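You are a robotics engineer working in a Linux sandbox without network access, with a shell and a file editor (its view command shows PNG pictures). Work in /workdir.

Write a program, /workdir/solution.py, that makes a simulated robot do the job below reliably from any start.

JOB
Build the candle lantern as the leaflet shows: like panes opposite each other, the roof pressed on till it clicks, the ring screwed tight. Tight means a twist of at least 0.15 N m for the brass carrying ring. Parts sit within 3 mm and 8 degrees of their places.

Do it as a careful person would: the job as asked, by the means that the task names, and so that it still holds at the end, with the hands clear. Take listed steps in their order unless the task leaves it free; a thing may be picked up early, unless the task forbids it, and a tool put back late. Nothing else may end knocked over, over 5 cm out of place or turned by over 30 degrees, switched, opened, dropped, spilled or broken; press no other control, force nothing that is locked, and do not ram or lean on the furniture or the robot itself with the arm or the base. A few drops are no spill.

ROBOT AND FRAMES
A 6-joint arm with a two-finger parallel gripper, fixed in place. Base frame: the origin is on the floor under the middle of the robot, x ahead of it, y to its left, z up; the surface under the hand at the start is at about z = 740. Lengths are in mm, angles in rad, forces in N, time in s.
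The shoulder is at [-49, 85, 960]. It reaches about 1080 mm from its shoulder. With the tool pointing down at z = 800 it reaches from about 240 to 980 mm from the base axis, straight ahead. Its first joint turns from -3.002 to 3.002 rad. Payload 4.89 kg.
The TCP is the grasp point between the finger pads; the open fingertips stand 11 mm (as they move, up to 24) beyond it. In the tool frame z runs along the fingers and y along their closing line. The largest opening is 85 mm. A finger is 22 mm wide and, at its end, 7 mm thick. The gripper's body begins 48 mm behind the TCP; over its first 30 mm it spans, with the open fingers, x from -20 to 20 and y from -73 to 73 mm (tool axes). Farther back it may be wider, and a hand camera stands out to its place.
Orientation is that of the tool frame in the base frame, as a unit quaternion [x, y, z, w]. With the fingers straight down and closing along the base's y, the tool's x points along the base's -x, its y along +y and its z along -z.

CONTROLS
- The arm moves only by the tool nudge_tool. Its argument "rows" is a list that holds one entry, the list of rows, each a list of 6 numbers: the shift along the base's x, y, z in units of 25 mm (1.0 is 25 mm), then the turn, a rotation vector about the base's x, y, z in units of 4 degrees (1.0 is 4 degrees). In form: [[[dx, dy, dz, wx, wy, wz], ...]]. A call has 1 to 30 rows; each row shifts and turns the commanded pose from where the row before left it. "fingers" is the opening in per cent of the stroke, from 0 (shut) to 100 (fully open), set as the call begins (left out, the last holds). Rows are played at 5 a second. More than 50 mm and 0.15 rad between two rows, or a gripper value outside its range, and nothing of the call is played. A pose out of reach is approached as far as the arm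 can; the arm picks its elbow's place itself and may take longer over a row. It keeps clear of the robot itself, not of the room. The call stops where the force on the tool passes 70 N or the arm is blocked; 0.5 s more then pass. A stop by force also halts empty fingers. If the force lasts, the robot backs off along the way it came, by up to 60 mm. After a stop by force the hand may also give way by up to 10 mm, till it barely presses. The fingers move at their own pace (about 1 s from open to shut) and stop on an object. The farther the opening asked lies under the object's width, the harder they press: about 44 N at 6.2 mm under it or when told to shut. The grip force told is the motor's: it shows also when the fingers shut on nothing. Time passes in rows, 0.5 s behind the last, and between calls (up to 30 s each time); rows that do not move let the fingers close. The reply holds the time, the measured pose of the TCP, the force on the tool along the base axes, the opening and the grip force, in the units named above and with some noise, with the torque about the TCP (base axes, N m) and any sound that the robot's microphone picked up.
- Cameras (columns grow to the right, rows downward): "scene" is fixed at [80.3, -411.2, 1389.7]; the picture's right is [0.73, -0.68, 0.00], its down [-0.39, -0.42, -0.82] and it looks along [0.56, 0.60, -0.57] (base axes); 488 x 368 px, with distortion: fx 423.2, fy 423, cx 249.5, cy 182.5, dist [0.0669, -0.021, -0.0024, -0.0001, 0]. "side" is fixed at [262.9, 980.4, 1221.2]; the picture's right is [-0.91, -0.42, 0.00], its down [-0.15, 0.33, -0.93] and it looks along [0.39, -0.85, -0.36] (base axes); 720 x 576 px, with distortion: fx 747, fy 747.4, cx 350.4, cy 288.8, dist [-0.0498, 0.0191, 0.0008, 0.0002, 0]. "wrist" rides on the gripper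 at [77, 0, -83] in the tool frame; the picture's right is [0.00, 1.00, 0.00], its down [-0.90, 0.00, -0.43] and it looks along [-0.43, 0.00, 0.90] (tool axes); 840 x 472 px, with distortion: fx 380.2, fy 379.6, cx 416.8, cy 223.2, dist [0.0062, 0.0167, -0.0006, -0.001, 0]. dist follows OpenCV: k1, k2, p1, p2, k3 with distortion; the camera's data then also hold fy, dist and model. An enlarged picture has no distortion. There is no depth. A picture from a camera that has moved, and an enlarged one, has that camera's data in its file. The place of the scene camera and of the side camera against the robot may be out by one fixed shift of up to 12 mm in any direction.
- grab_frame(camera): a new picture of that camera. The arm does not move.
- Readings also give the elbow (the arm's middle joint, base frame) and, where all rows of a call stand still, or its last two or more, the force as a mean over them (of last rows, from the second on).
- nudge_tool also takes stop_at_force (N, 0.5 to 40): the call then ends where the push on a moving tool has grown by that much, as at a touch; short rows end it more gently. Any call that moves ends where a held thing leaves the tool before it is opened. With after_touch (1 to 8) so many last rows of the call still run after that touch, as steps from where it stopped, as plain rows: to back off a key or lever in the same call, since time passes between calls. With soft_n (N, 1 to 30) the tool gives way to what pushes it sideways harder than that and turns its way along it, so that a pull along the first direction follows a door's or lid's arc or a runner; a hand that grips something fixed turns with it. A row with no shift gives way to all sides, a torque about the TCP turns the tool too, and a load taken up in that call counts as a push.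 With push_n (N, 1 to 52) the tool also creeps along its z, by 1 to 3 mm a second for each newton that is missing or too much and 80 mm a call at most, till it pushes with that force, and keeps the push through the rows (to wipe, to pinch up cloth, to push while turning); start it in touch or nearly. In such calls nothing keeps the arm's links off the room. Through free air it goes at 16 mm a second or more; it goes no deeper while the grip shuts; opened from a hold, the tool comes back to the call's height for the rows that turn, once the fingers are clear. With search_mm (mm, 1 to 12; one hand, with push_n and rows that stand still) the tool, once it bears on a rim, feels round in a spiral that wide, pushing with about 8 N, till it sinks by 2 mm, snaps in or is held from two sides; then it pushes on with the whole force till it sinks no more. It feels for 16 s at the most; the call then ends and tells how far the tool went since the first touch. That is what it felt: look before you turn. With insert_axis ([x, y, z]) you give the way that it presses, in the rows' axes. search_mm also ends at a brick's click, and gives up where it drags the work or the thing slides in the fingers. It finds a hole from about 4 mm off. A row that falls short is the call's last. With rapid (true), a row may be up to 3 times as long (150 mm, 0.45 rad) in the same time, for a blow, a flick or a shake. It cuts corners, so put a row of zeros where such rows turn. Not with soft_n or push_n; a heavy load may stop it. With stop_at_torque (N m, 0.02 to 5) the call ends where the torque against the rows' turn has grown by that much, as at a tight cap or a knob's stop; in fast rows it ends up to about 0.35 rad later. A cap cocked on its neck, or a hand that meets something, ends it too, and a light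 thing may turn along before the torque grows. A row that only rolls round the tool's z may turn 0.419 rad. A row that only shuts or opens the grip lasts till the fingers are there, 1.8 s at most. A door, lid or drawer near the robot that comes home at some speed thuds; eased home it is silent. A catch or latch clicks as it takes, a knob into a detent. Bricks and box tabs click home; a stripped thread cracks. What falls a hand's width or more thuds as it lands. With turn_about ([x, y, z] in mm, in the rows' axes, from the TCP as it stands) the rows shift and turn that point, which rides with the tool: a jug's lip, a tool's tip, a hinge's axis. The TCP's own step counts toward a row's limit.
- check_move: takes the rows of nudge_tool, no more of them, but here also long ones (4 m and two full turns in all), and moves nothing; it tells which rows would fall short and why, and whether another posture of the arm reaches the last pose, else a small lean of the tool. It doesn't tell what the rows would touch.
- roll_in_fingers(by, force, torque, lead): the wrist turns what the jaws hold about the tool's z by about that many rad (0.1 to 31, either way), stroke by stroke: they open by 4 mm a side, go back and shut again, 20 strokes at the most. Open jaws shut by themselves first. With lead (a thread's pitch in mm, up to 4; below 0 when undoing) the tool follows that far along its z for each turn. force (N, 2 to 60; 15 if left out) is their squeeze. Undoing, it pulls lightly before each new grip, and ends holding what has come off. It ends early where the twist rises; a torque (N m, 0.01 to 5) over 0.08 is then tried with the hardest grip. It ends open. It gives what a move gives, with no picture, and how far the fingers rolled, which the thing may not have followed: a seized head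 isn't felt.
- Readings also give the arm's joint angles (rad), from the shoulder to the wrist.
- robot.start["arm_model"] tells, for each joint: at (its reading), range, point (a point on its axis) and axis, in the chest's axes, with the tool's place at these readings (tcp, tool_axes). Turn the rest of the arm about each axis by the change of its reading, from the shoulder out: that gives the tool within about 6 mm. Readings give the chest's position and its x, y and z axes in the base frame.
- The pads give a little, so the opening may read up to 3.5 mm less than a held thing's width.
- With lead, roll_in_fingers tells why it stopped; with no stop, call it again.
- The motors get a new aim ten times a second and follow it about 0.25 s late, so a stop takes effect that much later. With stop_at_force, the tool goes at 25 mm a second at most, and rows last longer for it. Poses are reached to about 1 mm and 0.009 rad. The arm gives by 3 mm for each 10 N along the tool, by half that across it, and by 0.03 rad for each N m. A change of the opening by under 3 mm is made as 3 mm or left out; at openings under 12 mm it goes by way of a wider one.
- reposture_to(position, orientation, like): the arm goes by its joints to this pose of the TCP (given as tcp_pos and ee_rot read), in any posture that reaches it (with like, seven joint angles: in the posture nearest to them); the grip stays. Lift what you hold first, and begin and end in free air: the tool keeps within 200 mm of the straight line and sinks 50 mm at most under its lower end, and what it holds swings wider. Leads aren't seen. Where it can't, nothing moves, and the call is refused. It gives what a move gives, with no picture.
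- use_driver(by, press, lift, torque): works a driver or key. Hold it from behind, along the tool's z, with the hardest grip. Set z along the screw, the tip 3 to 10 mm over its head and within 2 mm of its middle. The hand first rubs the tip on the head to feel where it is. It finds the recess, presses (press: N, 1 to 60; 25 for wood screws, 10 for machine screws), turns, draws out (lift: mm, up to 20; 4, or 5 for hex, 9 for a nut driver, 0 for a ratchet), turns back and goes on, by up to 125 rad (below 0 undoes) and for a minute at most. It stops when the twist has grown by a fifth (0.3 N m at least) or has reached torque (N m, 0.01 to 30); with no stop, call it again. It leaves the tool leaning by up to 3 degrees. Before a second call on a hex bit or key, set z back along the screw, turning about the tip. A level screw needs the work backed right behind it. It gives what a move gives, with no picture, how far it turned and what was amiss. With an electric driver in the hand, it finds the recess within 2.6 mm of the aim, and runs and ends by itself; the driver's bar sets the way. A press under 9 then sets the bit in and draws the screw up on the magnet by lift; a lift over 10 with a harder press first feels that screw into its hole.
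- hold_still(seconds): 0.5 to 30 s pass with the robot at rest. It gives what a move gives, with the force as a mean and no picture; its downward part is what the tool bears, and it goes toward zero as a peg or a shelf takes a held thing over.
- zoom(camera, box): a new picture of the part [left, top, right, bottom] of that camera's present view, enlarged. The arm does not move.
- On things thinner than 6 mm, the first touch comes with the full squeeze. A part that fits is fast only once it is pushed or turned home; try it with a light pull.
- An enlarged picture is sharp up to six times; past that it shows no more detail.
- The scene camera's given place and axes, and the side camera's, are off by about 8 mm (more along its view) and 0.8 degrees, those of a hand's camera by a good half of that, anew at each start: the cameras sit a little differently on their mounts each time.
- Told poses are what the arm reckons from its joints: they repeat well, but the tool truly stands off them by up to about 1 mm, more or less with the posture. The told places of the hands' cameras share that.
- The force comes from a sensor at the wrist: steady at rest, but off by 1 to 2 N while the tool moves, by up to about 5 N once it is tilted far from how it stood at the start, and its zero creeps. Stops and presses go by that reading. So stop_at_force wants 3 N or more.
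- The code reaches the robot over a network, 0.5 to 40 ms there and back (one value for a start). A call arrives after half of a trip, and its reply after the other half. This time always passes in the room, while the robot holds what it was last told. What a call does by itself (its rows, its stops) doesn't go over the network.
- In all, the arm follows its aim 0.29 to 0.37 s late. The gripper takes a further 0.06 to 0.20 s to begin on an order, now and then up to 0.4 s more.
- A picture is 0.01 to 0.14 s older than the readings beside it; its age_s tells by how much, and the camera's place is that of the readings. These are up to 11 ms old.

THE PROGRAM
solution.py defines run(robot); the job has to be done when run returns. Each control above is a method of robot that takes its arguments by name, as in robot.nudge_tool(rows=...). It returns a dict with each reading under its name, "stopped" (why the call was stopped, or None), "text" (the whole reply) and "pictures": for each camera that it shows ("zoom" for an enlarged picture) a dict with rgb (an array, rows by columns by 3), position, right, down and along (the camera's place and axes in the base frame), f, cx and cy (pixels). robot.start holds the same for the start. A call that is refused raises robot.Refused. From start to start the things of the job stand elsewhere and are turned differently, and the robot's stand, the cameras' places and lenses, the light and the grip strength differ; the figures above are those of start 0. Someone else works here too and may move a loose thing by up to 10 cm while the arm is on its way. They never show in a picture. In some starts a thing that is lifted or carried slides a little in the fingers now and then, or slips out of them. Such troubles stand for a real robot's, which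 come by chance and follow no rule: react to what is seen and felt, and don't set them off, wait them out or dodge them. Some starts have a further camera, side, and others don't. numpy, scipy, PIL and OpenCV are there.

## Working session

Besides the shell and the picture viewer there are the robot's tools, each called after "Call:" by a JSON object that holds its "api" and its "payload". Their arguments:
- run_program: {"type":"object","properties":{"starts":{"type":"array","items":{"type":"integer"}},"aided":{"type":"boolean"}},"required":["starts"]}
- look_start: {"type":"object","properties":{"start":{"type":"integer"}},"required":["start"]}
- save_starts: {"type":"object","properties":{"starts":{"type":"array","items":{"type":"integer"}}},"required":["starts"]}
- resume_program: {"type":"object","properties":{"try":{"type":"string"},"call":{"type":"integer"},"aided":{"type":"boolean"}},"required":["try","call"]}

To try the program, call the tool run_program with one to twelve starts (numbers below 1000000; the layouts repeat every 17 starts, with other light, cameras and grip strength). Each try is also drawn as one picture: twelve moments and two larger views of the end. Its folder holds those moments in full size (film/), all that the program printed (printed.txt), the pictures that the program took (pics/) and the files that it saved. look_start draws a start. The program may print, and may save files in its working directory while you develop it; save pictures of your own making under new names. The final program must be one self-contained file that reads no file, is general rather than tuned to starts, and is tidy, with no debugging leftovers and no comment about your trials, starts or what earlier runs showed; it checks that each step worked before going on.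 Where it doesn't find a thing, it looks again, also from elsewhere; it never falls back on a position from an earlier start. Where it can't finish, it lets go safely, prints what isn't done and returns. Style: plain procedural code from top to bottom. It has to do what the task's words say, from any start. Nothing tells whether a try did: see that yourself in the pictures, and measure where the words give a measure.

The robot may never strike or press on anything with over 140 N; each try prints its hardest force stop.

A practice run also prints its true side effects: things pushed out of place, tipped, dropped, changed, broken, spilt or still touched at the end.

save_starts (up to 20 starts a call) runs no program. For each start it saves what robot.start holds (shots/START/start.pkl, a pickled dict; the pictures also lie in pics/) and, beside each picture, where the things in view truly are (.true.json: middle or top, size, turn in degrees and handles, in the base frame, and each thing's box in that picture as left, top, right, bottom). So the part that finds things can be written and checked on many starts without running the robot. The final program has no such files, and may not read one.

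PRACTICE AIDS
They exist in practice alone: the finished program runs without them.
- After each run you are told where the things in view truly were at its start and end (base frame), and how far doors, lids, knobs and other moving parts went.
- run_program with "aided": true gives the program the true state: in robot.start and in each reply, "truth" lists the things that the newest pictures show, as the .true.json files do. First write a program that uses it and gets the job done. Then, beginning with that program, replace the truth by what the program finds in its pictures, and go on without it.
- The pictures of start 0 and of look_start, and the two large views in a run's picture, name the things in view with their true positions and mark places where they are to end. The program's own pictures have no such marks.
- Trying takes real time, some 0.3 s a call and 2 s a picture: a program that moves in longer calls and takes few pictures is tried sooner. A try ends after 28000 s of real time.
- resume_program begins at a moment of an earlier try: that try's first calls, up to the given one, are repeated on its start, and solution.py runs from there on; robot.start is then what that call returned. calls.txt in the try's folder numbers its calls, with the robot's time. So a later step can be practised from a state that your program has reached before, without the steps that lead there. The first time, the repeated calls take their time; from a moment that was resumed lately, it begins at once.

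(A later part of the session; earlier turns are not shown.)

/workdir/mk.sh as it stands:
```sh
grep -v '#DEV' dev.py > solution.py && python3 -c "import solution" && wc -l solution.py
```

```bash
cd /workdir && sh mk.sh; cmp solution.py final_v6.py; ls runs | tail -20; ls runs/029_start68; cat runs/029_start68/printed.txt; wc -l runs/029_start68/calls.txt; tail -60 runs/029_start68/calls.txt | cut -c1-260
```

```text
1139 solution.py
023_start58
023_start61
024_start55
025_start55
026_start55
027_start55
028_start62
029_start63
029_start64
029_start65
029_start66
029_start67
029_start68
029_start69
029_start70
029_start71
029_start72
029_start73
029_start74
030_start68
calls.txt
film
film.png
pics
printed.txt
solution.py
The roof has clicked home.
Setback: the cowl is not in its place.
Stopped: the cowl is not to be seen. Not fitted: cowl, ring.
461 runs/029_start68/calls.txt
402 622.7 s nudge_tool
403 622.7 s grab_frame
404 627.2 s nudge_tool
405 627.2 s zoom
406 631.1 s nudge_tool
407 631.1 s grab_frame
408 635.2 s nudge_tool
409 635.2 s zoom
410 637.5 s nudge_tool
411 637.5 s grab_frame
412 641.0 s nudge_tool
413 641.0 s grab_frame
414 645.0 s nudge_tool
415 645.0 s zoom
416 650.0 s nudge_tool
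417 650.0 s grab_frame
418 653.0 s nudge_tool
419 653.0 s grab_frame
420 656.0 s nudge_tool
421 656.0 s grab_frame
422 658.2 s nudge_tool
423 658.2 s grab_frame
424 662.4 s nudge_tool
425 662.4 s zoom
426 663.9 s nudge_tool
427 667.9 s nudge_tool
428 667.9 s grab_frame
429 670.1 s nudge_tool
430 670.1 s grab_frame
431 673.7 s nudge_tool
432 673.7 s zoom
433 677.8 s nudge_tool
434 677.8 s grab_frame
435 682.2 s nudge_tool
436 682.2 s zoom
437 687.6 s nudge_tool
438 687.6 s grab_frame
439 691.6 s nudge_tool
440 691.6 s zoom
441 694.7 s nudge_tool
442 694.7 s grab_frame
443 700.7 s nudge_tool
444 700.7 s zoom
445 705.6 s nudge_tool
446 705.6 s grab_frame
447 709.3 s nudge_tool
448 709.3 s zoom
449 712.2 s nudge_tool
450 712.2 s grab_frame
451 714.0 s nudge_tool
452 714.0 s grab_frame
453 715.7 s nudge_tool
454 715.7 s grab_frame
455 717.4 s nudge_tool
456 717.4 s grab_frame
457 719.1 s nudge_tool
458 719.1 s grab_frame
459 720.8 s nudge_tool
460 720.8 s grab_frame
461 722.2 s nudge_tool
```

```bash
cd /workdir && sed -n 1,420p final_v6.py
```

```text
"""Builds the candle lantern: cup, candle, amber panes, green panes, roof, cowl and ring.

Poses are 4 x 4 matrices in the base frame, in mm and degrees. A part's own frame lies in the middle
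of its foot. Parts are found in the wrist camera by colour and placed by fitting their outlines.
"""
from collections import namedtuple

import cv2
import numpy as np
from numpy.linalg import inv, norm
from scipy.optimize import least_squares
from scipy.spatial.distance import cdist
from scipy.spatial.transform import Rotation


class Setback(Exception):
    """A step did not work out and may be tried again."""


class Stuck(Exception):
    """The job cannot go on."""


# ---------------------------------------------------------------- geometry

def shift(x=0.0, y=0.0, z=0.0):
    pose = np.eye(4)
    pose[:3, 3] = x, y, z
    return pose


def twist(step):
    """The pose for a shift and a rotation vector."""
    pose = shift(*step[:3])
    pose[:3, :3] = cv2.Rodrigues(np.radians(step[3:6]))[0]
    return pose


def turn(axis, angle):
    return twist(np.eye(6)[3 + "xyz".index(axis)] * angle)


def apply(pose, points):
    return points @ pose[:3, :3].T + pose[:3, 3]


def heading(pose):
    return np.degrees(np.arctan2(-pose[0, 1], pose[1, 1]))


def tilt_of(pose):
    return np.degrees(np.arccos(np.clip(pose[2, 2], -1, 1)))


def at_height(pose, z):
    return shift(z=z - pose[2, 3]) @ pose


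def upright(pose):
    return shift(*pose[:3, 3]) @ turn("z", heading(pose))


def lathe(*profile, sides=32):
    """The corners of a round convex piece, from (radius, height) pairs."""
    angle = np.arange(sides) * 2 * np.pi / sides
    return np.vstack([np.c_[r * np.cos(angle), r * np.sin(angle), np.full(sides, z)] for r, z in profile])


def stack(*levels):
    """The corners of a convex piece, from rectangles (x from, x to, y from, y to, height)."""
    return np.array([(x, y, z) for x0, x1, y0, y1, z in levels for x in (x0, x1) for y in (y0, y1)], float)


def box(x0, x1, y0, y1, z0, z1):
    return stack((x0, x1, y0, y1, z0), (x0, x1, y0, y1, z1))


def square(*levels):
    return stack(*[(-half, half, -half, half, z) for half, z in levels])


def frame_shape():
    corner = [stack((43.5, 53, 43.5, 53, 14), (43.5, 53, 43.5, 53, 116), (45.5, 52, 45.5, 52, 122)),
              stack((49, 53, 39, 45.5, 14), (49, 53, 39, 45.5, 116), (51, 52.5, 39, 45.5, 122)),
              stack((39, 45.5, 49, 53, 14), (39, 45.5, 49, 53, 116), (39, 45.5, 51, 52.5, 122)),
              stack((39, 45, 39, 45, 14), (39, 45, 39, 45, 116), (39, 43, 39, 43, 122)),
              box(-45, 45, 49, 53, 14, 20)]
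    base = square((55, 0), (57.2, 1), (58, 3), (58, 11), (57.2, 13), (55, 14))
    return [base] + [apply(turn("z", angle), piece) for angle in (0, 90, 180, 270) for piece in corner]


def ring_shape():
    wire = lathe((3.15, 0), sides=12) + [0, 15.05, 0]
    hoop = [apply(shift(z=28.6) @ turn("x", angle), wire) for angle in range(0, 361, 15)]
    return [lathe((10.4, 0), (8.8, 11.2), (5.5, 14.5))] + [np.vstack(pair) for pair in zip(hoop, hoop[1:])]


# ---------------------------------------------------------------- the kit and the robot

TABLE = 740.0
DOWN = turn("y", 180)
STILL = [0.0] * 6
LONGEST_STRETCH = 806
WIDEST_ROLL = 165
LEAST_ROOM = -5
RACK_SLOTS = (-60, -20, 20, 60)
TIGHT = 0.3

# A way to rest on the table: the tilt, the pivot's height, the width across it, and the spin about the own axis.
Rest = namedtuple("Rest", "tilt height girth spin", defaults=(0, 0, 0, 0))

# shape: convex pieces. period: the turn after which it looks the same when upright (0 if round).
# pivot: where along its axis it is gripped when it lies.
# width, hold, grips: for the grip from above, the opening, the fingertips' height over the foot, and
# the turn between two such grips. play: how far it may shift and turn in that grip.
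# mouth, bears, seat: the foot's height where it meets its place, where it bears on it, and when home.
# slack: how far from that height the touch may come, since a part can slide in the fingers.
# "edge" is a pane's top edge, which stands in for the clear pane in pictures.
PARTS = {
    "lantern": dict(shape=frame_shape(), colour="solid", period=90, pivot=0, rests=[Rest()]),
    "rack": dict(shape=[box(-50, 50, -80, 80, 0, 24)], colour="tinted", period=360, pivot=0, rests=[Rest()]),
    "cup": dict(shape=[lathe((16, 0), (16, 3), (13, 14)), lathe((13, 14), (21, 21), (21, 24)),
                       lathe((15.5, 24), (15.5, 40))],
                colour="brass", period=0, pivot=22.5,
                rests=[Rest(0, 22.5), Rest(77, 20.8, 42), Rest(109, 20.3, 42), Rest(180, 17.5, 42)],
                width=31, hold=27, grips=15, play=(0.7, 0.5, 8, 0, 0.7, 0),
                mouth=28, bears=14, seat=14, slack=7),
    "candle": dict(shape=[lathe((10, 0), (11, 2), (11, 52), (7, 56))],
                   colour="wax", period=0, pivot=32, rests=[Rest(0, 32), Rest(90, 11, 22), Rest(180, 24, 22)],
                   width=22, hold=26, grips=15, play=(1, 0.5, 8, 0, 1.5, 0),
                   mouth=54, bears=38, seat=38, slack=7),
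    "pane": dict(shape=[box(-43, 43, -1.5, 1.5, 0, 104)], colour="tinted",
                 width=3, hold=84, grips=180, mouth=128, bears=14, seat=14, slack=20),
    "edge": dict(shape=[box(-43, 43, -1.5, 1.5, 103.8, 104)], colour="tinted", pivot=104, play=(0, 1, 0, 0, 0, 0.3)),
    "roof": dict(shape=[square((60, 0), (60, 9), (21, 36)), lathe((19.2, 36), (19.2, 58)),
                        lathe((2.8, 58), (2.8, 79), (2, 80))],
                 colour="tinted", period=90, pivot=0, rests=[Rest()],
                 width=38, hold=37.5, grips=90, play=(2.5, 1, 8, 0.4, 2.5, 6),
                 mouth=122, bears=116, seat=114, slack=4.5),
    "cowl": dict(shape=[lathe((27, 0), (27, 8), (7, 13))],
                 colour="dark", period=0, pivot=5, rests=[Rest(0, 5), Rest(90, 27, 54), Rest(180, 8, 54)],
                 width=54, hold=1.5, grips=15, play=(0.7, 0.5, 8, 0, 0.7, 0),
                 mouth=194, bears=172, seat=172, slack=7),
    "ring": dict(shape=ring_shape(), colour="yellow", period=180, pivot=28.6,
                 rests=[Rest(0, 28.6), Rest(73.3, 18.4, 6.3, 90), Rest(99.4, 5.8, 37.5)],
                 width=37.5, hold=11, grips=180, play=(2, 3, 8, 5, 4, 2),
                 mouth=194, bears=191.3, seat=185, slack=2),
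}

state = {}


def part(name):
    return PARTS[name.split()[-1]]


def shape_of(name):
    """A thing's pieces, with those of the parts that sit in it."""
    inside = state["contents"].get(name, {}).items()
    return part(name)["shape"] + [apply(pose, piece) for other, pose in inside for piece in part(other)["shape"]]


def fingertip(opening):
    """How far the fingertips stand beyond the TCP."""
    return np.sqrt(57.5 ** 2 - (opening / 2 - 5.5) ** 2) - 33


def finger_boxes(opening):
    inner, end = opening / 2, fingertip(opening)
    one = [box(-11, 11, inner, inner + 8, end - 20, end),
           box(-12, 12, inner, inner + 14, end - 42, end - 13),
           box(-14, 14, inner - 1, inner + 34, -60, end - 44),
           box(-20, 20, inner - 2, inner + 42, -60, end - 64)]
    return one + [piece * [1, -1, 1] for piece in one]


def hand_boxes(opening):
    """The fingers, the gripper's body, the camera, and its line of sight to the fingertips."""
    body = [box(-20, 20, -73, 73, -80, -48), box(-40, 40, -40, 40, -240, -55), box(-55, -30, -30, 30, -122, -80)]
    camera = [box(30, 97, -24, 24, -135, -76), box(0, 70, -10, 10, -76, -25), box(0, 45, -10, 10, -25, 10)]
    return finger_boxes(opening) + body + camera


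def arm_at(position, axis):
    """The three wrist joints for this place and axis of the tool, and the direction that roll counts from."""
    wrist = position - 242 * axis
    x, y = (wrist - state["shoulder"])[:2]
    swing = np.arctan2(y, x) - np.arcsin(min(1, 134 / np.hypot(x, y)))
    side = np.array([-np.sin(swing), np.cos(swing), 0])
    out = np.cross(axis, side) / norm(np.cross(axis, side))
    return np.array([wrist, wrist - 100 * out, wrist - 100 * out - 134 * side]), out


def arm_points(pose):
    """Points along the middle of the wrist and of the forearm."""
    joints = arm_at(pose[:3, 3], pose[:3, 2])[0]
    half = (joints[2] - state["shoulder"]) / 2
    up = np.cross(np.cross(half, [0, 0, 1]), half)
    elbow = joints[2] - half + up / norm(up) * np.sqrt(max(408 ** 2 - half @ half, 0))
    return np.vstack([joints[:2], np.linspace(joints[2], elbow, 8)])


def stretch(pose):
    return norm(arm_at(pose[:3, 3], pose[:3, 2])[0][2] - state["shoulder"])


def roll(pose):
    out = arm_at(pose[:3, 3], pose[:3, 2])[1]
    return np.degrees(np.arctan2(out @ pose[:3, 1], -out @ pose[:3, 0]))


def reachable(pose):
    return 200 < stretch(pose) < LONGEST_STRETCH and abs(roll(pose)) < WIDEST_ROLL


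def tool_pose(position, axis=(0, 0, -1), angle=0.0):
    """The tool's pose with this axis and roll, leaning outward if the arm's reach calls for it."""
    position = np.array(position, float)
    outward = (position - state["shoulder"]) * [1, 1, 0]
    for lean in np.arange(0, 1.2, 0.01):
        z = axis + lean * outward / norm(outward)
        z /= norm(z)
        joints, out = arm_at(position, z)
        if norm(joints[2] - state["shoulder"]) < LONGEST_STRETCH + 2:
            break
    pose = shift(*position)
    pose[:3, :3] = np.c_[-out, np.cross(out, z), z]
    return pose @ turn("z", angle)


# ---------------------------------------------------------------- room for the hand

def cloud(shape):
    """Points spread over a shape."""
    points = []
    for piece in shape:
        corners = piece[::1 + len(piece) // 25]
        points += [(corners[:, None] * share + corners * (1 - share)).reshape(-1, 3) for share in (0.25, 0.5)]
    points = np.vstack(points)
    return points[np.unique(np.round(points / 7), axis=0, return_index=True)[1]]


def obstacles(skip=None):
    """Points on the leaflet and on all things but `skip` and the one in the hand."""
    points = [state["leaflet"]]
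    for name, pose in state["places"].items():
        if name not in (skip, state["held"]):
            points.append(apply(pose, state["clouds"][name.split()[-1]]))
    return np.vstack(points)


def clearance(pose, boxes, points):
    """The least distance of the points from the arm and from boxes that ride with the tool."""
    arm = arm_points(pose)
    least = cdist(arm, points).min(initial=arm[:, 2].min() - TABLE) - 65
    local = apply(inv(pose), points[cdist(points, [pose[:3, 3]])[:, 0] < 280])
    for corners in boxes:
        least = np.maximum(corners.min(0) - local, local - corners.max(0)).max(1).min(initial=least)
    return least


# ---------------------------------------------------------------- moving

def tool():
    pose = shift(*state["reading"]["tcp_pos"])
    pose[:3, :3] = Rotation.from_quat(state["reading"]["ee_rot"]).as_matrix()
    return pose


def nudge(rows, **options):
    """Plays the rows and tells whether they were stopped; a slip, or the arm bearing on something, is a setback."""
    reading = state["robot"].nudge_tool(rows=[np.array(rows, float).tolist()], **options)
    state["reading"] = reading
    heard = " ".join(line for line in reading["text"].splitlines() if line.startswith("heard"))
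    state["clicked"] = "snap" in heard or "click" in heard or state["clicked"] and "pop" not in heard
    if state["held"] and (reading["opening"] < state["gap"] / 2 or "left the tool" in reading["text"]):
        name, state["held"] = state["held"], None
        if name in state["on table"]:
            state["places"][name] = at_height(tool() @ state["in hand"], TABLE)
        jaws(0)
        state["gap"] = state["reading"]["opening"]
        state["held"] = name if state["gap"] > 1.2 else None
        raise Setback(f"the {name} slipped")
    if "leant on" in reading["text"] and np.sum(rows, 0)[2] < 0:
        raise Setback("the arm touched something")
    return bool(reading["stopped"])


def move(goal, step=40.0, **options):
    """Goes straight to the goal, `step` mm a row, and tells whether it was stopped on the way."""
    start = last = tool()
    ends = [np.r_[pose[:3, 3], pose[:3, 2], roll(pose)] for pose in (start, goal)]
    change = ends[1] - ends[0]
    count = int(max(norm(change[:3]) / step, norm(change[3:6]) / 0.07, abs(change[6]) / 7)) + 1
    rows = []
    for k in range(1, count + 1):
        between = ends[0] + change * k / count
        pose = tool_pose(between[:3], between[3:6], between[6])
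        rotation = Rotation.from_matrix(pose[:3, :3] @ last[:3, :3].T).as_rotvec(degrees=True)
        pieces = int(norm(rotation) / 8.4) + 1
        rows += [np.r_[(pose[:3, 3] - last[:3, 3]) / 25, rotation / 4] / pieces] * pieces
        last = pose
    rows.append(STILL)
    return any(nudge(rows[k:k + 30], **options) for k in range(0, len(rows), 30))


def go(goal, step=40.0, **options):
    if move(goal, step, **options):
        raise Setback("the hand met something on its way")


def settle(goal, point=(0, 0, 0)):
    """Trims the pose until this point of the tool's frame is where the goal puts it."""
    point = np.array(point, float)
    for trim in range(8):
        error = apply(goal, point) - apply(tool(), point)
        if norm(error * [1, 1, 0.3]) < 0.25 + 0.06 * trim:
            break
        if nudge([np.r_[np.clip(error, -5, 5) / 25, 0, 0, 0], STILL]):
            raise Setback("the hand is blocked")


def rise(height, step=25.0):
    if tool()[2, 3] < height - 1:
        go(at_height(tool(), height), step)


def lower(depth, step=1.5, force=5):
    """Goes straight down and tells whether it touched something."""
    return move(shift(z=-depth) @ tool(), step, stop_at_force=force)


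def travel(goal):
    """Goes to the goal, or to above it if the things on the way call for more height."""
    start, points = tool(), obstacles()
    depth = 30
    if state["held"]:
        load = apply(start @ state["in hand"], np.vstack(shape_of(state["held"])))
        depth = max(depth, start[2, 3] - load[:, 2].min())
    way = np.linspace(start[:2, 3], goal[:2, 3], 20)
    near = norm(points[:, None, :2] - way, axis=2).min(1) < 110
    height = points[near, 2].max(initial=TABLE + 80) + depth + 25
    rise(height)
    go(at_height(goal, max(height, goal[2, 3])))


def jaws(opening):
    nudge([STILL] * 2, fingers=float(np.clip(opening / 0.85, 0, 100)))


# ---------------------------------------------------------------- pictures

def project(view, pose, points):
    seen = apply(inv(view["told"] @ state["eye"]) @ pose, points) @ view["lens"].T
    return seen[..., :2] / np.maximum(seen[..., 2:], 5)


def on_level(view, pixel, height):
    """The point at this height that a pixel shows."""
    camera = view["told"] @ state["eye"]
    ray = camera[:3, :3] @ inv(view["lens"]) @ [*pixel, 1]
    return camera[:3, 3] + ray * (height - camera[2, 3]) / min(ray[2], -0.05)


def silhouette(view, shape, pose):
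    mask = np.zeros(view["rgb"].shape[:2], np.uint8)
    pixels = np.round(project(view, pose, np.vstack(shape)) * 16).astype(np.int32)
    for corners in np.split(pixels, np.cumsum([len(piece) for piece in shape])[:-1]):
        cv2.fillConvexPoly(mask, cv2.convexHull(corners), 1, shift=4)
    return mask


def sample(image, pixels):
    return cv2.remap(image, pixels.astype(np.float32), None, cv2.INTER_LINEAR, borderMode=cv2.BORDER_REPLICATE)


def grown(mask, pixels):
    return cv2.dilate(mask.astype(np.uint8), np.ones((2 * int(pixels) + 1,) * 2, np.uint8))


def make_view(picture):
    """An undistorted wrist picture with its camera, and the pixels that the fingers hide."""
    lens = np.array([[picture["f"], 0, picture["cx"]], [0, picture.get("fy", picture["f"]), picture["cy"]], [0, 0, 1]])
    rgb = np.asarray(picture["rgb"], np.float32)
    if picture.get("dist") is not None:
        maps = cv2.initUndistortRectifyMap(lens, np.array(picture["dist"]), None, lens, rgb.shape[1::-1], cv2.CV_32FC1)
        rgb = cv2.remap(rgb, *maps, cv2.INTER_LINEAR, borderMode=cv2.BORDER_REPLICATE)
    told = shift(*picture["position"])
    told[:3, :3] = Rotation.from_matrix(np.c_[picture["right"], picture["down"], picture["along"]]).as_matrix()
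    view = dict(rgb=cv2.GaussianBlur(rgb, (0, 0), 0.9), lens=lens, told=told, tool=tool())
    fingers = silhouette(view, finger_boxes(state["reading"]["opening"]), tool())
    view["hidden"] = grown(fingers, state["eye error"] * lens[0, 0] / 115)
    return view


def table_colour(views):
    """The commonest bright colour."""
    pixels = np.vstack([view["rgb"][::4, ::4][view["hidden"][::4, ::4] == 0] for view in views]) + 8
    pixels = pixels[pixels.sum(1) > 0.6 * np.percentile(pixels.sum(1), 90)]
    hue = np.log(pixels[:, :2] / pixels[:, 1:])
    bins, counts = np.unique(np.round(hue / 0.03), axis=0, return_counts=True)
    return np.median(pixels[norm(hue - 0.03 * bins[counts.argmax()], axis=1) < 0.05], axis=0)


def colours(view):
    """Masks of the kit's colours, reckoned against the table's so that the light and the camera cancel."""
    if "masks" not in view:
        relative = (view["rgb"] + 8) / state["table colour"]
        red, yellow = np.log(relative[..., 0] / relative[..., 1]), np.log(relative[..., 1] / relative[..., 2])
        light, tint = relative.max(2), np.hypot(red, yellow)
        dark = (light < 0.66) & (yellow < -0.04) & (abs(red) < 0.15) | (light < 0.3) & (tint < 0.2)
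        tinted = (tint > 0.2) & (yellow > 0.08)
        golden = (yellow > 0.22) & (yellow > 1.7 * red) & (red > -0.04)
        view["red"], view["yellow"] = red, yellow
        view["masks"] = dict(dark=dark, tinted=tinted, solid=dark | tinted, yellow=golden,
                             brass=golden & (yellow > 0.35), wax=golden & (yellow < 0.72),
                             table=(tint < 0.07) & (light > 0.45),
                             paper=(yellow < -0.075) & (abs(red) < 0.07) & (light > 0.7))
    return view["masks"]
```

```bash
cd /workdir && sed -n 420,800p final_v6.py
```

```text
def look(name=None, pose=None, margin=12.0):
    """A new wrist picture: the whole of it, or enlarged on the place of this thing."""
    if name is None:
        view = state["whole view"] = make_view(state["robot"].grab_frame(camera="wrist")["pictures"]["wrist"])
    else:
        whole = state["whole view"]
        corners = np.vstack(shape_of(name))
        corners = np.vstack([corners + step for step in np.r_[np.eye(3), -np.eye(3)] * margin])
        pixels = project(whole, whole["tool"] @ inv(tool()) @ pose, corners)
        size = np.array(whole["rgb"].shape[1::-1])
        low, high = np.clip(pixels.min(0), 0, size), np.clip(pixels.max(0), 0, size)
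        half = size / 2 * np.clip(((high - low) / size).max(), 0.2, 1)
        middle = np.clip((low + high) / 2, half, size - half)
        window = [int(round(edge)) for edge in np.r_[middle - half, middle + half]]
        reply = state["robot"].zoom(camera="wrist", box=window)
        view = make_view(reply["pictures"]["zoom"])
    if state["held"] and name in (None, "lantern"):
        load = silhouette(view, shape_of(state["held"]), tool() @ state["in hand"])
        view["hidden"] |= grown(load, view["lens"][0, 0] / 60)
    return view


# ---------------------------------------------------------------- fitting outlines

def outline(view, shape, pose):
    """Visible points along a shape's outline: in its own frame, in the picture, and their outward normals."""
    corners = np.vstack(shape)
    pixels = project(view, pose, corners)
    first, second, offset = [], [], 0
    for piece in shape:
        hull = offset + cv2.convexHull(pixels[offset:offset + len(piece)].astype(np.float32), returnPoints=False)[:, 0]
        first.append(hull)
        second.append(np.roll(hull, -1))
        offset += len(piece)
    first, second = np.concatenate(first), np.concatenate(second)
    sides = pixels[second] - pixels[first]
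    lengths = norm(sides, axis=1)
    reached = np.r_[0, np.cumsum(lengths)]
    marks = np.arange(2, min(reached[-1], 1e5), 4)
    side = np.searchsorted(reached, marks) - 1
    share = ((marks - reached[side]) / lengths[side])[:, None]
    points = corners[first[side]] * (1 - share) + corners[second[side]] * share
    pixels = project(view, pose, points)
    normals = sides[side, ::-1] * [1, -1] / lengths[side, None]
    covered = silhouette(view, shape, pose) | view["hidden"]
    beyond = np.round(pixels + 2.5 * normals).astype(int)
    seen = ((beyond > 5) & (beyond < np.array(covered.shape[::-1]) - 5)).all(1)
    seen[seen] = covered[beyond[seen, 1], beyond[seen, 0]] == 0
    return points[seen], pixels[seen], normals[seen]


def edges(view, pixels, normals, reach, colour):
    """How far along each normal the thing's colour ends, and whether there is such an edge."""
    steps = np.arange(-reach - 4, reach + 5.0)
    lines = pixels[:, None] + steps[:, None] * normals[:, None]
    slope = norm(np.gradient(sample(view["rgb"], lines), axis=1), axis=2)
    match = sample(colours(view)[colour].astype(np.float32), lines)
    inside, outside = np.maximum(np.roll(match, 2, 1), np.roll(match, 4, 1)), np.roll(match, -4, 1)
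    peaks = (slope >= np.roll(slope, 1, 1)) & (slope >= np.roll(slope, -1, 1))
    merit = peaks * slope * (0.05 + inside) * (1.2 - outside) * np.exp(-0.5 * (steps / reach) ** 2)
    line, best = np.arange(len(pixels)), 4 + merit[:, 4:-4].argmax(1)
    before, at, after = (slope[line, best + k] for k in (-1, 0, 1))
    fraction = np.clip(0.5 * (before - after) / np.minimum(before - 2 * at + after, -1e-3), -1, 1)
    return steps[best] + fraction, (at > 4) & (inside[line, best] > 0.3) & peaks[line, best]


def match_outline(view, name, pose, reach):
    """Pairs outline points with edges up to `reach` mm off; also gives the share that lie right on an edge."""
    points, pixels, normals = outline(view, shape_of(name), pose)
    if len(points) < 8:
        return points[:0], pixels[:0], normals[:0], 0.0
    scale = view["lens"][0, 0] / max(np.median(apply(inv(view["told"]) @ pose, points)[:, 2]), 50)
    offsets, found = edges(view, pixels, normals, max(3, int(reach * scale)), part(name)["colour"])
    support = np.mean(found & (abs(offsets) < max(1.0, 0.6 * scale)))
    return points[found], (pixels + offsets[:, None] * normals)[found], normals[found] / scale, support


def fit(views, name, pose, freedom, reaches=(5, 3, 1.5, 0.8), eye_freedom=STILL):
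    """The pose at which the thing's outline fits the views best, and the share of it that edges bear out.

    `freedom` tells how far the thing may be off, along and about level axes that follow its heading;
    `eye_freedom` tells the same of the camera on its mount, which is then corrected as well.
    """
    pivot = upright(pose)
    local, eye = inv(pivot) @ pose, state["eye"]
    spread = np.diag(np.r_[freedom, eye_freedom].astype(float))
    spread = spread[spread.any(1)]

    def posed(unknowns):
        step = unknowns @ spread
        state["eye"] = eye @ twist(step[6:])
        return pivot @ twist(step[:6]) @ local

    def misfit(unknowns, pairs):
        trial = posed(unknowns)
        gaps = [((project(view, trial, points) - pixels) * normals).sum(1)
                for view, (points, pixels, normals, _) in zip(views, pairs)]
        return np.concatenate(gaps + [np.repeat(0.1 * unknowns, 100)])

    unknowns = np.zeros(len(spread))
    for reach in reaches:
        pairs = [match_outline(view, name, posed(unknowns), reach) for view in views]
        unknowns = least_squares(misfit, unknowns, args=(pairs,), loss="cauchy", f_scale=reach / 4, max_nfev=12).x
    pose = posed(unknowns)
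    return pose, np.mean([match_outline(view, name, pose, 1.2)[3] for view in views])


# ---------------------------------------------------------------- finding things

def blobs(view, colour):
    """The patches of this colour that have the table round most of them."""
    masks = colours(view)
    mask = cv2.morphologyEx((masks[colour] & (view["hidden"] == 0)).astype(np.uint8), cv2.MORPH_CLOSE, np.ones((3, 3)))
    count, labels, sizes, middles = cv2.connectedComponentsWithStats(mask)
    for label in range(1, count):
        if sizes[label, cv2.CC_STAT_AREA] > 60:
            blob = labels == label
            around = (grown(blob, 8) > grown(blob, 3)) & (view["hidden"] == 0)
            if masks["table"][around].sum() > 0.4 * around.sum():
                yield blob, middles[label]


def overlay(view, shape, pose, blob, middle):
    """Slides a shape over the table onto a blob; gives their overlap, the pose and the ratio of their areas."""
    centre = apply(pose, np.vstack(shape)).mean(0)
    aim = on_level(view, middle, centre[2])
    for _ in range(3):
        pose = shift(*(aim - centre)) @ pose
        whole = silhouette(view, shape, pose)
        mask = whole > view["hidden"]
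        moments = cv2.moments(mask.view(np.uint8), True)
        if moments["m00"] < 1:
            return 0.0, pose, 0.0
        centre = on_level(view, (moments["m10"] / moments["m00"], moments["m01"] / moments["m00"]), centre[2])
    pixels = project(view, pose, np.vstack(shape))
    in_view = ((pixels > 0) & (pixels < mask.shape[::-1])).all(1).mean() * moments["m00"] / np.count_nonzero(whole)
    overlap = np.count_nonzero(mask & blob) / np.count_nonzero(mask | blob)
    return overlap * np.sqrt(in_view), pose, np.count_nonzero(blob) / moments["m00"]


def sightings(view, name):
    """Rough poses at which the view may show the thing, as (overlap, pose), the likeliest first."""
    shape, found = shape_of(name), []
    for blob, middle in blobs(view, part(name)["colour"]):
        if name == "lantern" and "roof" not in state["contents"][name] and colours(view)["dark"][blob].mean() < 0.2:
            continue
        for tilt, height, _, spin in part(name)["rests"]:
            rest = shift(z=TABLE + height) @ turn("y", tilt) @ turn("z", spin) @ shift(z=-part(name)["pivot"])
            period = 360 if tilt % 180 else part(name)["period"]
            if not 0.35 < overlay(view, shape, rest, blob, middle)[2] < 2:
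                continue
            for first in range(0, max(period, 1), 180):
                step = min(period, 180) / 12
                yaws = first + np.arange(12) * step
                for _ in range(2):
                    tries = {yaw: overlay(view, shape, turn("z", yaw) @ rest, blob, middle)[:2] for yaw in set(yaws)}
                    best = max(tries, key=lambda yaw: tries[yaw][0])
                    yaws = best + np.arange(-2, 3) * step / 4
                found.append(tries[best])
    return sorted([entry for entry in found if entry[0] > 0.45], key=lambda entry: -entry[0])


def middle_of(name, pose):
    corners = np.vstack(shape_of(name))
    return apply(pose, (corners.min(0) + corners.max(0)) / 2)


def taken(name, pose, places):
    """Whether another thing is known to stand there."""
    return any(norm((middle_of(name, pose) - middle_of(other, place))[:2]) < 28
               for other, place in places.items() if other != name)


def take_note(views, least):
    """Records the rough places of the things on the table, the surest sightings first."""
    entries = [(overlap, name, pose) for name in state["on table"] if name != state["held"]
               for view in views for overlap, pose in sightings(view, name) if overlap > least]
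    places = {}
    for overlap, name, pose in sorted(entries, key=lambda entry: -entry[0]):
        if name not in places and not taken(name, pose, places):
            places[name] = pose
    for name, pose in places.items():
        known = state["places"].get(name)
        moved = known is not None and norm((middle_of(name, pose) - middle_of(name, known))[:2]) > 25
        if known is None or moved and not taken(name, pose, state["places"]):
            state["places"][name] = pose


def viewpoints(bearings, radii, angle=0):
    """Poses high over the table, to and fro across the arm's reach."""
    hub = shift(*state["shoulder"][:2], TABLE + 420)
    return [tool_pose(apply(hub @ turn("z", bearing), np.array([radius, 0, 0])), angle=angle)
            for row, radius in enumerate(radii) for bearing in bearings[::(-1) ** row]]


def view_pose(point, distance, angle=0.0, aside=0.0):
    """A pose whose camera looks down on the point, well clear of the fingers."""
    outward = (point - state["shoulder"]) * [1, 1, 0]
    outward /= norm(outward)
    for lean in np.arange(0, 0.8, 0.04):
        pose = tool_pose(state["shoulder"] + 600 * outward, lean * outward - [0, 0, 1], angle)
        pose[:3, 3] = point - pose[:3, :3] @ [77 - 0.2 * distance, aside * distance, distance - 83]
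        if stretch(pose) < LONGEST_STRETCH - 25:
            break
    return pose


def survey():
    """Looks over the table for the things, the bare table top and the leaflet."""
    jaws(85)
    rise(TABLE + 420)
    views = []
    for pose in viewpoints((55, 20, -15), (420, 600, 780)):
        go(pose)
        views.append(look())
    state["table colour"] = table_colour(views)
    take_note(views, 0.6)
    cells = np.mgrid[0:1400:20, -700:1100:20, TABLE:TABLE + 1].reshape(3, -1).T
    seen = {"table": np.zeros(len(cells), bool), "paper": np.zeros(len(cells), bool)}
    for view in views:
        pixels = np.round(project(view, np.eye(4), cells)).astype(int)
        inside = ((pixels >= 0) & (pixels < view["hidden"].shape[::-1])).all(1)
        for colour in seen:
            mask = grown(~colours(view)[colour] | view["hidden"], 2) == 0
            seen[colour][inside] |= mask[pixels[inside, 1], pixels[inside, 0]]
    state["table top"] = cells[seen["table"]]
    paper = cells[seen["paper"] & ~seen["table"]]
    paper = paper[(norm(paper[:, None] - paper, axis=2) < 110).sum(1) > 12]
    state["leaflet"] = np.vstack([paper + [0, 0, z] for z in range(0, 271, 30)])


def examine(name, guess, angle=0.0):
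    """Looks closely at the place where a thing may be; gives its pose, or None.

    Where the view from above fits it more than one way up, views from both sides decide.
    """
    distance = 230 + np.vstack(shape_of(name))[:, 2].max() * 0.6
    freedom = (8, 8, 10, 1, 1, 8) if state["eye error"] > 1 else (8, 8, 0, 0, 0, 8)
    travel(view_pose(middle_of(name, guess), distance, angle, 0.72 if state["held"] == "roof" else 0))
    views = [look(name, guess, 25)]
    starts = [pose for _, pose in sightings(views[0], name)[:6]] + [guess] * (len(part(name)["rests"]) == 1)
    fits = [fit(views, name, start, freedom, (5, 5, 3, 1.5, 0.8)) for start in starts]
    pose, support = max(fits, key=lambda entry: entry[1], default=(guess, 0))
    if support < 0.6:
        return None
    rivals = [other for other, share in fits if share > support - 0.2]
    if any(other[:3, 2] @ pose[:3, 2] < 0.9 for other in rivals):
        for aside in (-0.7, 0.7):
            travel(view_pose(middle_of(name, pose), distance, angle, aside))
            views.append(look(name, pose))
        fits = [fit(views, name, other, freedom, (3, 1.5, 0.8)) for other in rivals]
        pose = max(fits, key=lambda entry: entry[1] + 0.08 * (tilt_of(entry[0]) < 20))[0]
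    return pose


def find(name):
    """The thing's pose: looks where it was last seen, then round that place, then all over the table."""
    last = state["places"].get(name)
    pose = None if last is None else examine(name, last)
    lookouts = [] if last is None else [view_pose(middle_of(name, last), 480, angle) for angle in (0, 90, -90)]
    lookouts += viewpoints((55, 20, -15), (420, 600, 780)) + viewpoints(range(-50, 80, 18), (750, 450), 90)
    while pose is None and lookouts:
        travel(lookouts.pop(0))
        for _, guess in sightings(look(), name):
            if not taken(name, guess, state["places"]):
                pose = examine(name, guess, roll(tool()))
                break
    if pose is None:
        raise Stuck(f"the {name} is not to be seen")
    state["places"][name] = pose
    return pose


def calibrate():
    """Finds how the wrist camera sits on its mount, from views of the frame from all sides."""
    for _ in range(3):
        pose = at_height(upright(find("lantern")), TABLE)
        views = []
        for angle, aside in ((-140, 0), (-50, 0.3), (0, -0.45), (0, 0.45), (50, -0.3), (140, 0)):
            travel(view_pose(middle_of("lantern", pose), 280, angle, aside))
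            views.append(look("lantern", pose, 20))
        pose, support = fit(views, "lantern", pose, (8, 8, 0, 0, 0, 3),
                            reaches=(16, 14, 10, 6, 3, 1.5, 0.8), eye_freedom=(5, 5, 8, 1, 1, 1))
        if support > 0.6 and all(match_outline(view, "lantern", pose, 1.2)[3] > 0.4 for view in views):
            state["places"]["lantern"], state["eye error"] = pose, 0.7
            return
        state["eye"] = np.eye(4)
    raise Stuck("the views of the frame do not agree")


def panes_in_rack(rack):
    """The panes in the rack's slots with their poses in its frame, told by the colour of their top edges."""
    view = look("rack", rack, 25)
    colours(view)
    edge, panes = np.linspace((-43, 0, 104), (43, 0, 104), 87), {}
    leans = [turn("x", angle) for angle in np.arange(-5, 5.1, 0.25)]
    for slot in RACK_SLOTS:
        poses = [shift(along, slot, 8) @ lean for along in range(-40, 41) for lean in leans]
        pixels = project(view, rack, np.array([apply(pose, edge) for pose in poses]))
        for colour, tint in (("amber", view["yellow"] / 0.5), ("green", view["red"] / -0.33)):
            strength = sample(tint, pixels).mean(1)
            if strength.max() > 1:
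                guess = rack @ poses[strength.argmax()]
                pose, support = fit([view], "edge", guess, (2, 0.3, 0, 0.6, 0, 0.5), (2, 1.2, 0.8))
                if support > 0.4:
                    panes[f"{slot} {colour} pane"] = inv(rack) @ pose
    return panes


def find_pane(name):
    """The slot and the pose of a pane of this name's colour in the rack."""
    rack = find("rack")
    take_note([look()], 0.8)
    state["contents"]["rack"] = panes_in_rack(rack)
    for slot, pose in state["contents"]["rack"].items():
        if slot.split()[1] in name:
            return slot, rack @ pose
    raise Setback(f"the {name} is not in the rack")


# ---------------------------------------------------------------- taking and placing

def seats(name):
    """The poses in which the part is home, in the lantern's frame."""
    if name.endswith("pane"):
        side = 90 * ("green" in name) + 180 * ("second" in name)
        return [turn("z", side) @ shift(0, 47, part(name)["seat"]) @ turn("z", yaw) for yaw in (0, 180)]
    return [shift(z=part(name)["seat"]) @ turn("z", yaw) for yaw in range(0, 360, 10 if name == "ring" else 90)]


def best_seat(name, in_hand):
    """The seat that suits the arm best for this hold, and whether the arm reaches it."""
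    lift = shift(z=part(name)["mouth"] - part(name)["seat"] + 12)
    wanted = -90 if name == "ring" else 0
    options = [(seat, lift @ state["places"]["lantern"] @ seat @ inv(in_hand)) for seat in seats(name)]
    seat, pose = max(options, key=lambda option: (reachable(option[1]), -abs(roll(option[1]) - wanted)))
    return seat, reachable(pose)


def grip_down_to(height, width, lean):
    """The tool's pose, leaning about its closing line, that has the fingertips' lowest corners at this height."""
    middle = shift(z=height + 11 * abs(np.sin(np.radians(lean))))
    return middle @ turn("y", lean) @ shift(z=fingertip(width)) @ DOWN


def top_grip(name, lean=0):
    """The tool's pose, in the part's frame, for the grip from above."""
    return grip_down_to(part(name)["hold"], part(name)["width"], lean)


def choose_grip(name, pose, opening):
    """The part's pose, turned as its symmetry allows, and the tool's pose for the roomiest grip on it."""
    points, options = obstacles(skip="rack" if name.endswith("pane") else name), []
    for yaw in range(0, 360, part(name)["grips"]):
        for lean in sorted(range(-34, 35, 2), key=abs):
            grip = upright(pose) @ turn("z", yaw) @ top_grip(name, lean)
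            if reachable(shift(z=35) @ grip) and best_seat(name, inv(top_grip(name, lean)))[1]:
                room = clearance(grip, hand_boxes(opening), points)
                if room > LEAST_ROOM:
                    merit = min(room, 20) / 2 + 5 * min(room, 7) - abs(lean) - abs(roll(grip)) / 40
                    options.append((merit, pose @ turn("z", yaw), grip))
                if room > 7:
                    break
    if not options:
        raise Setback(f"the {name} is out of reach")
    return max(options, key=lambda option: option[0])[1:3]


def plain_part(name):
    """What shows plainly of a part from above: of a clear pane, only its top edge."""
    return "edge" if name.endswith("pane") else name


def seen_at(name, pose):
    """The part's pose in a new picture if that shows it where it is expected, else None."""
    name = plain_part(name)
    view = look(name, pose)
    seen, support = fit([view], name, pose, (2, 2, 0.3, 0, 0, 2), (2.5, 1.2, 0.8))
    return seen if support > 0.45 and norm(seen[:2, 3] - pose[:2, 3]) < 2.5 else None
```

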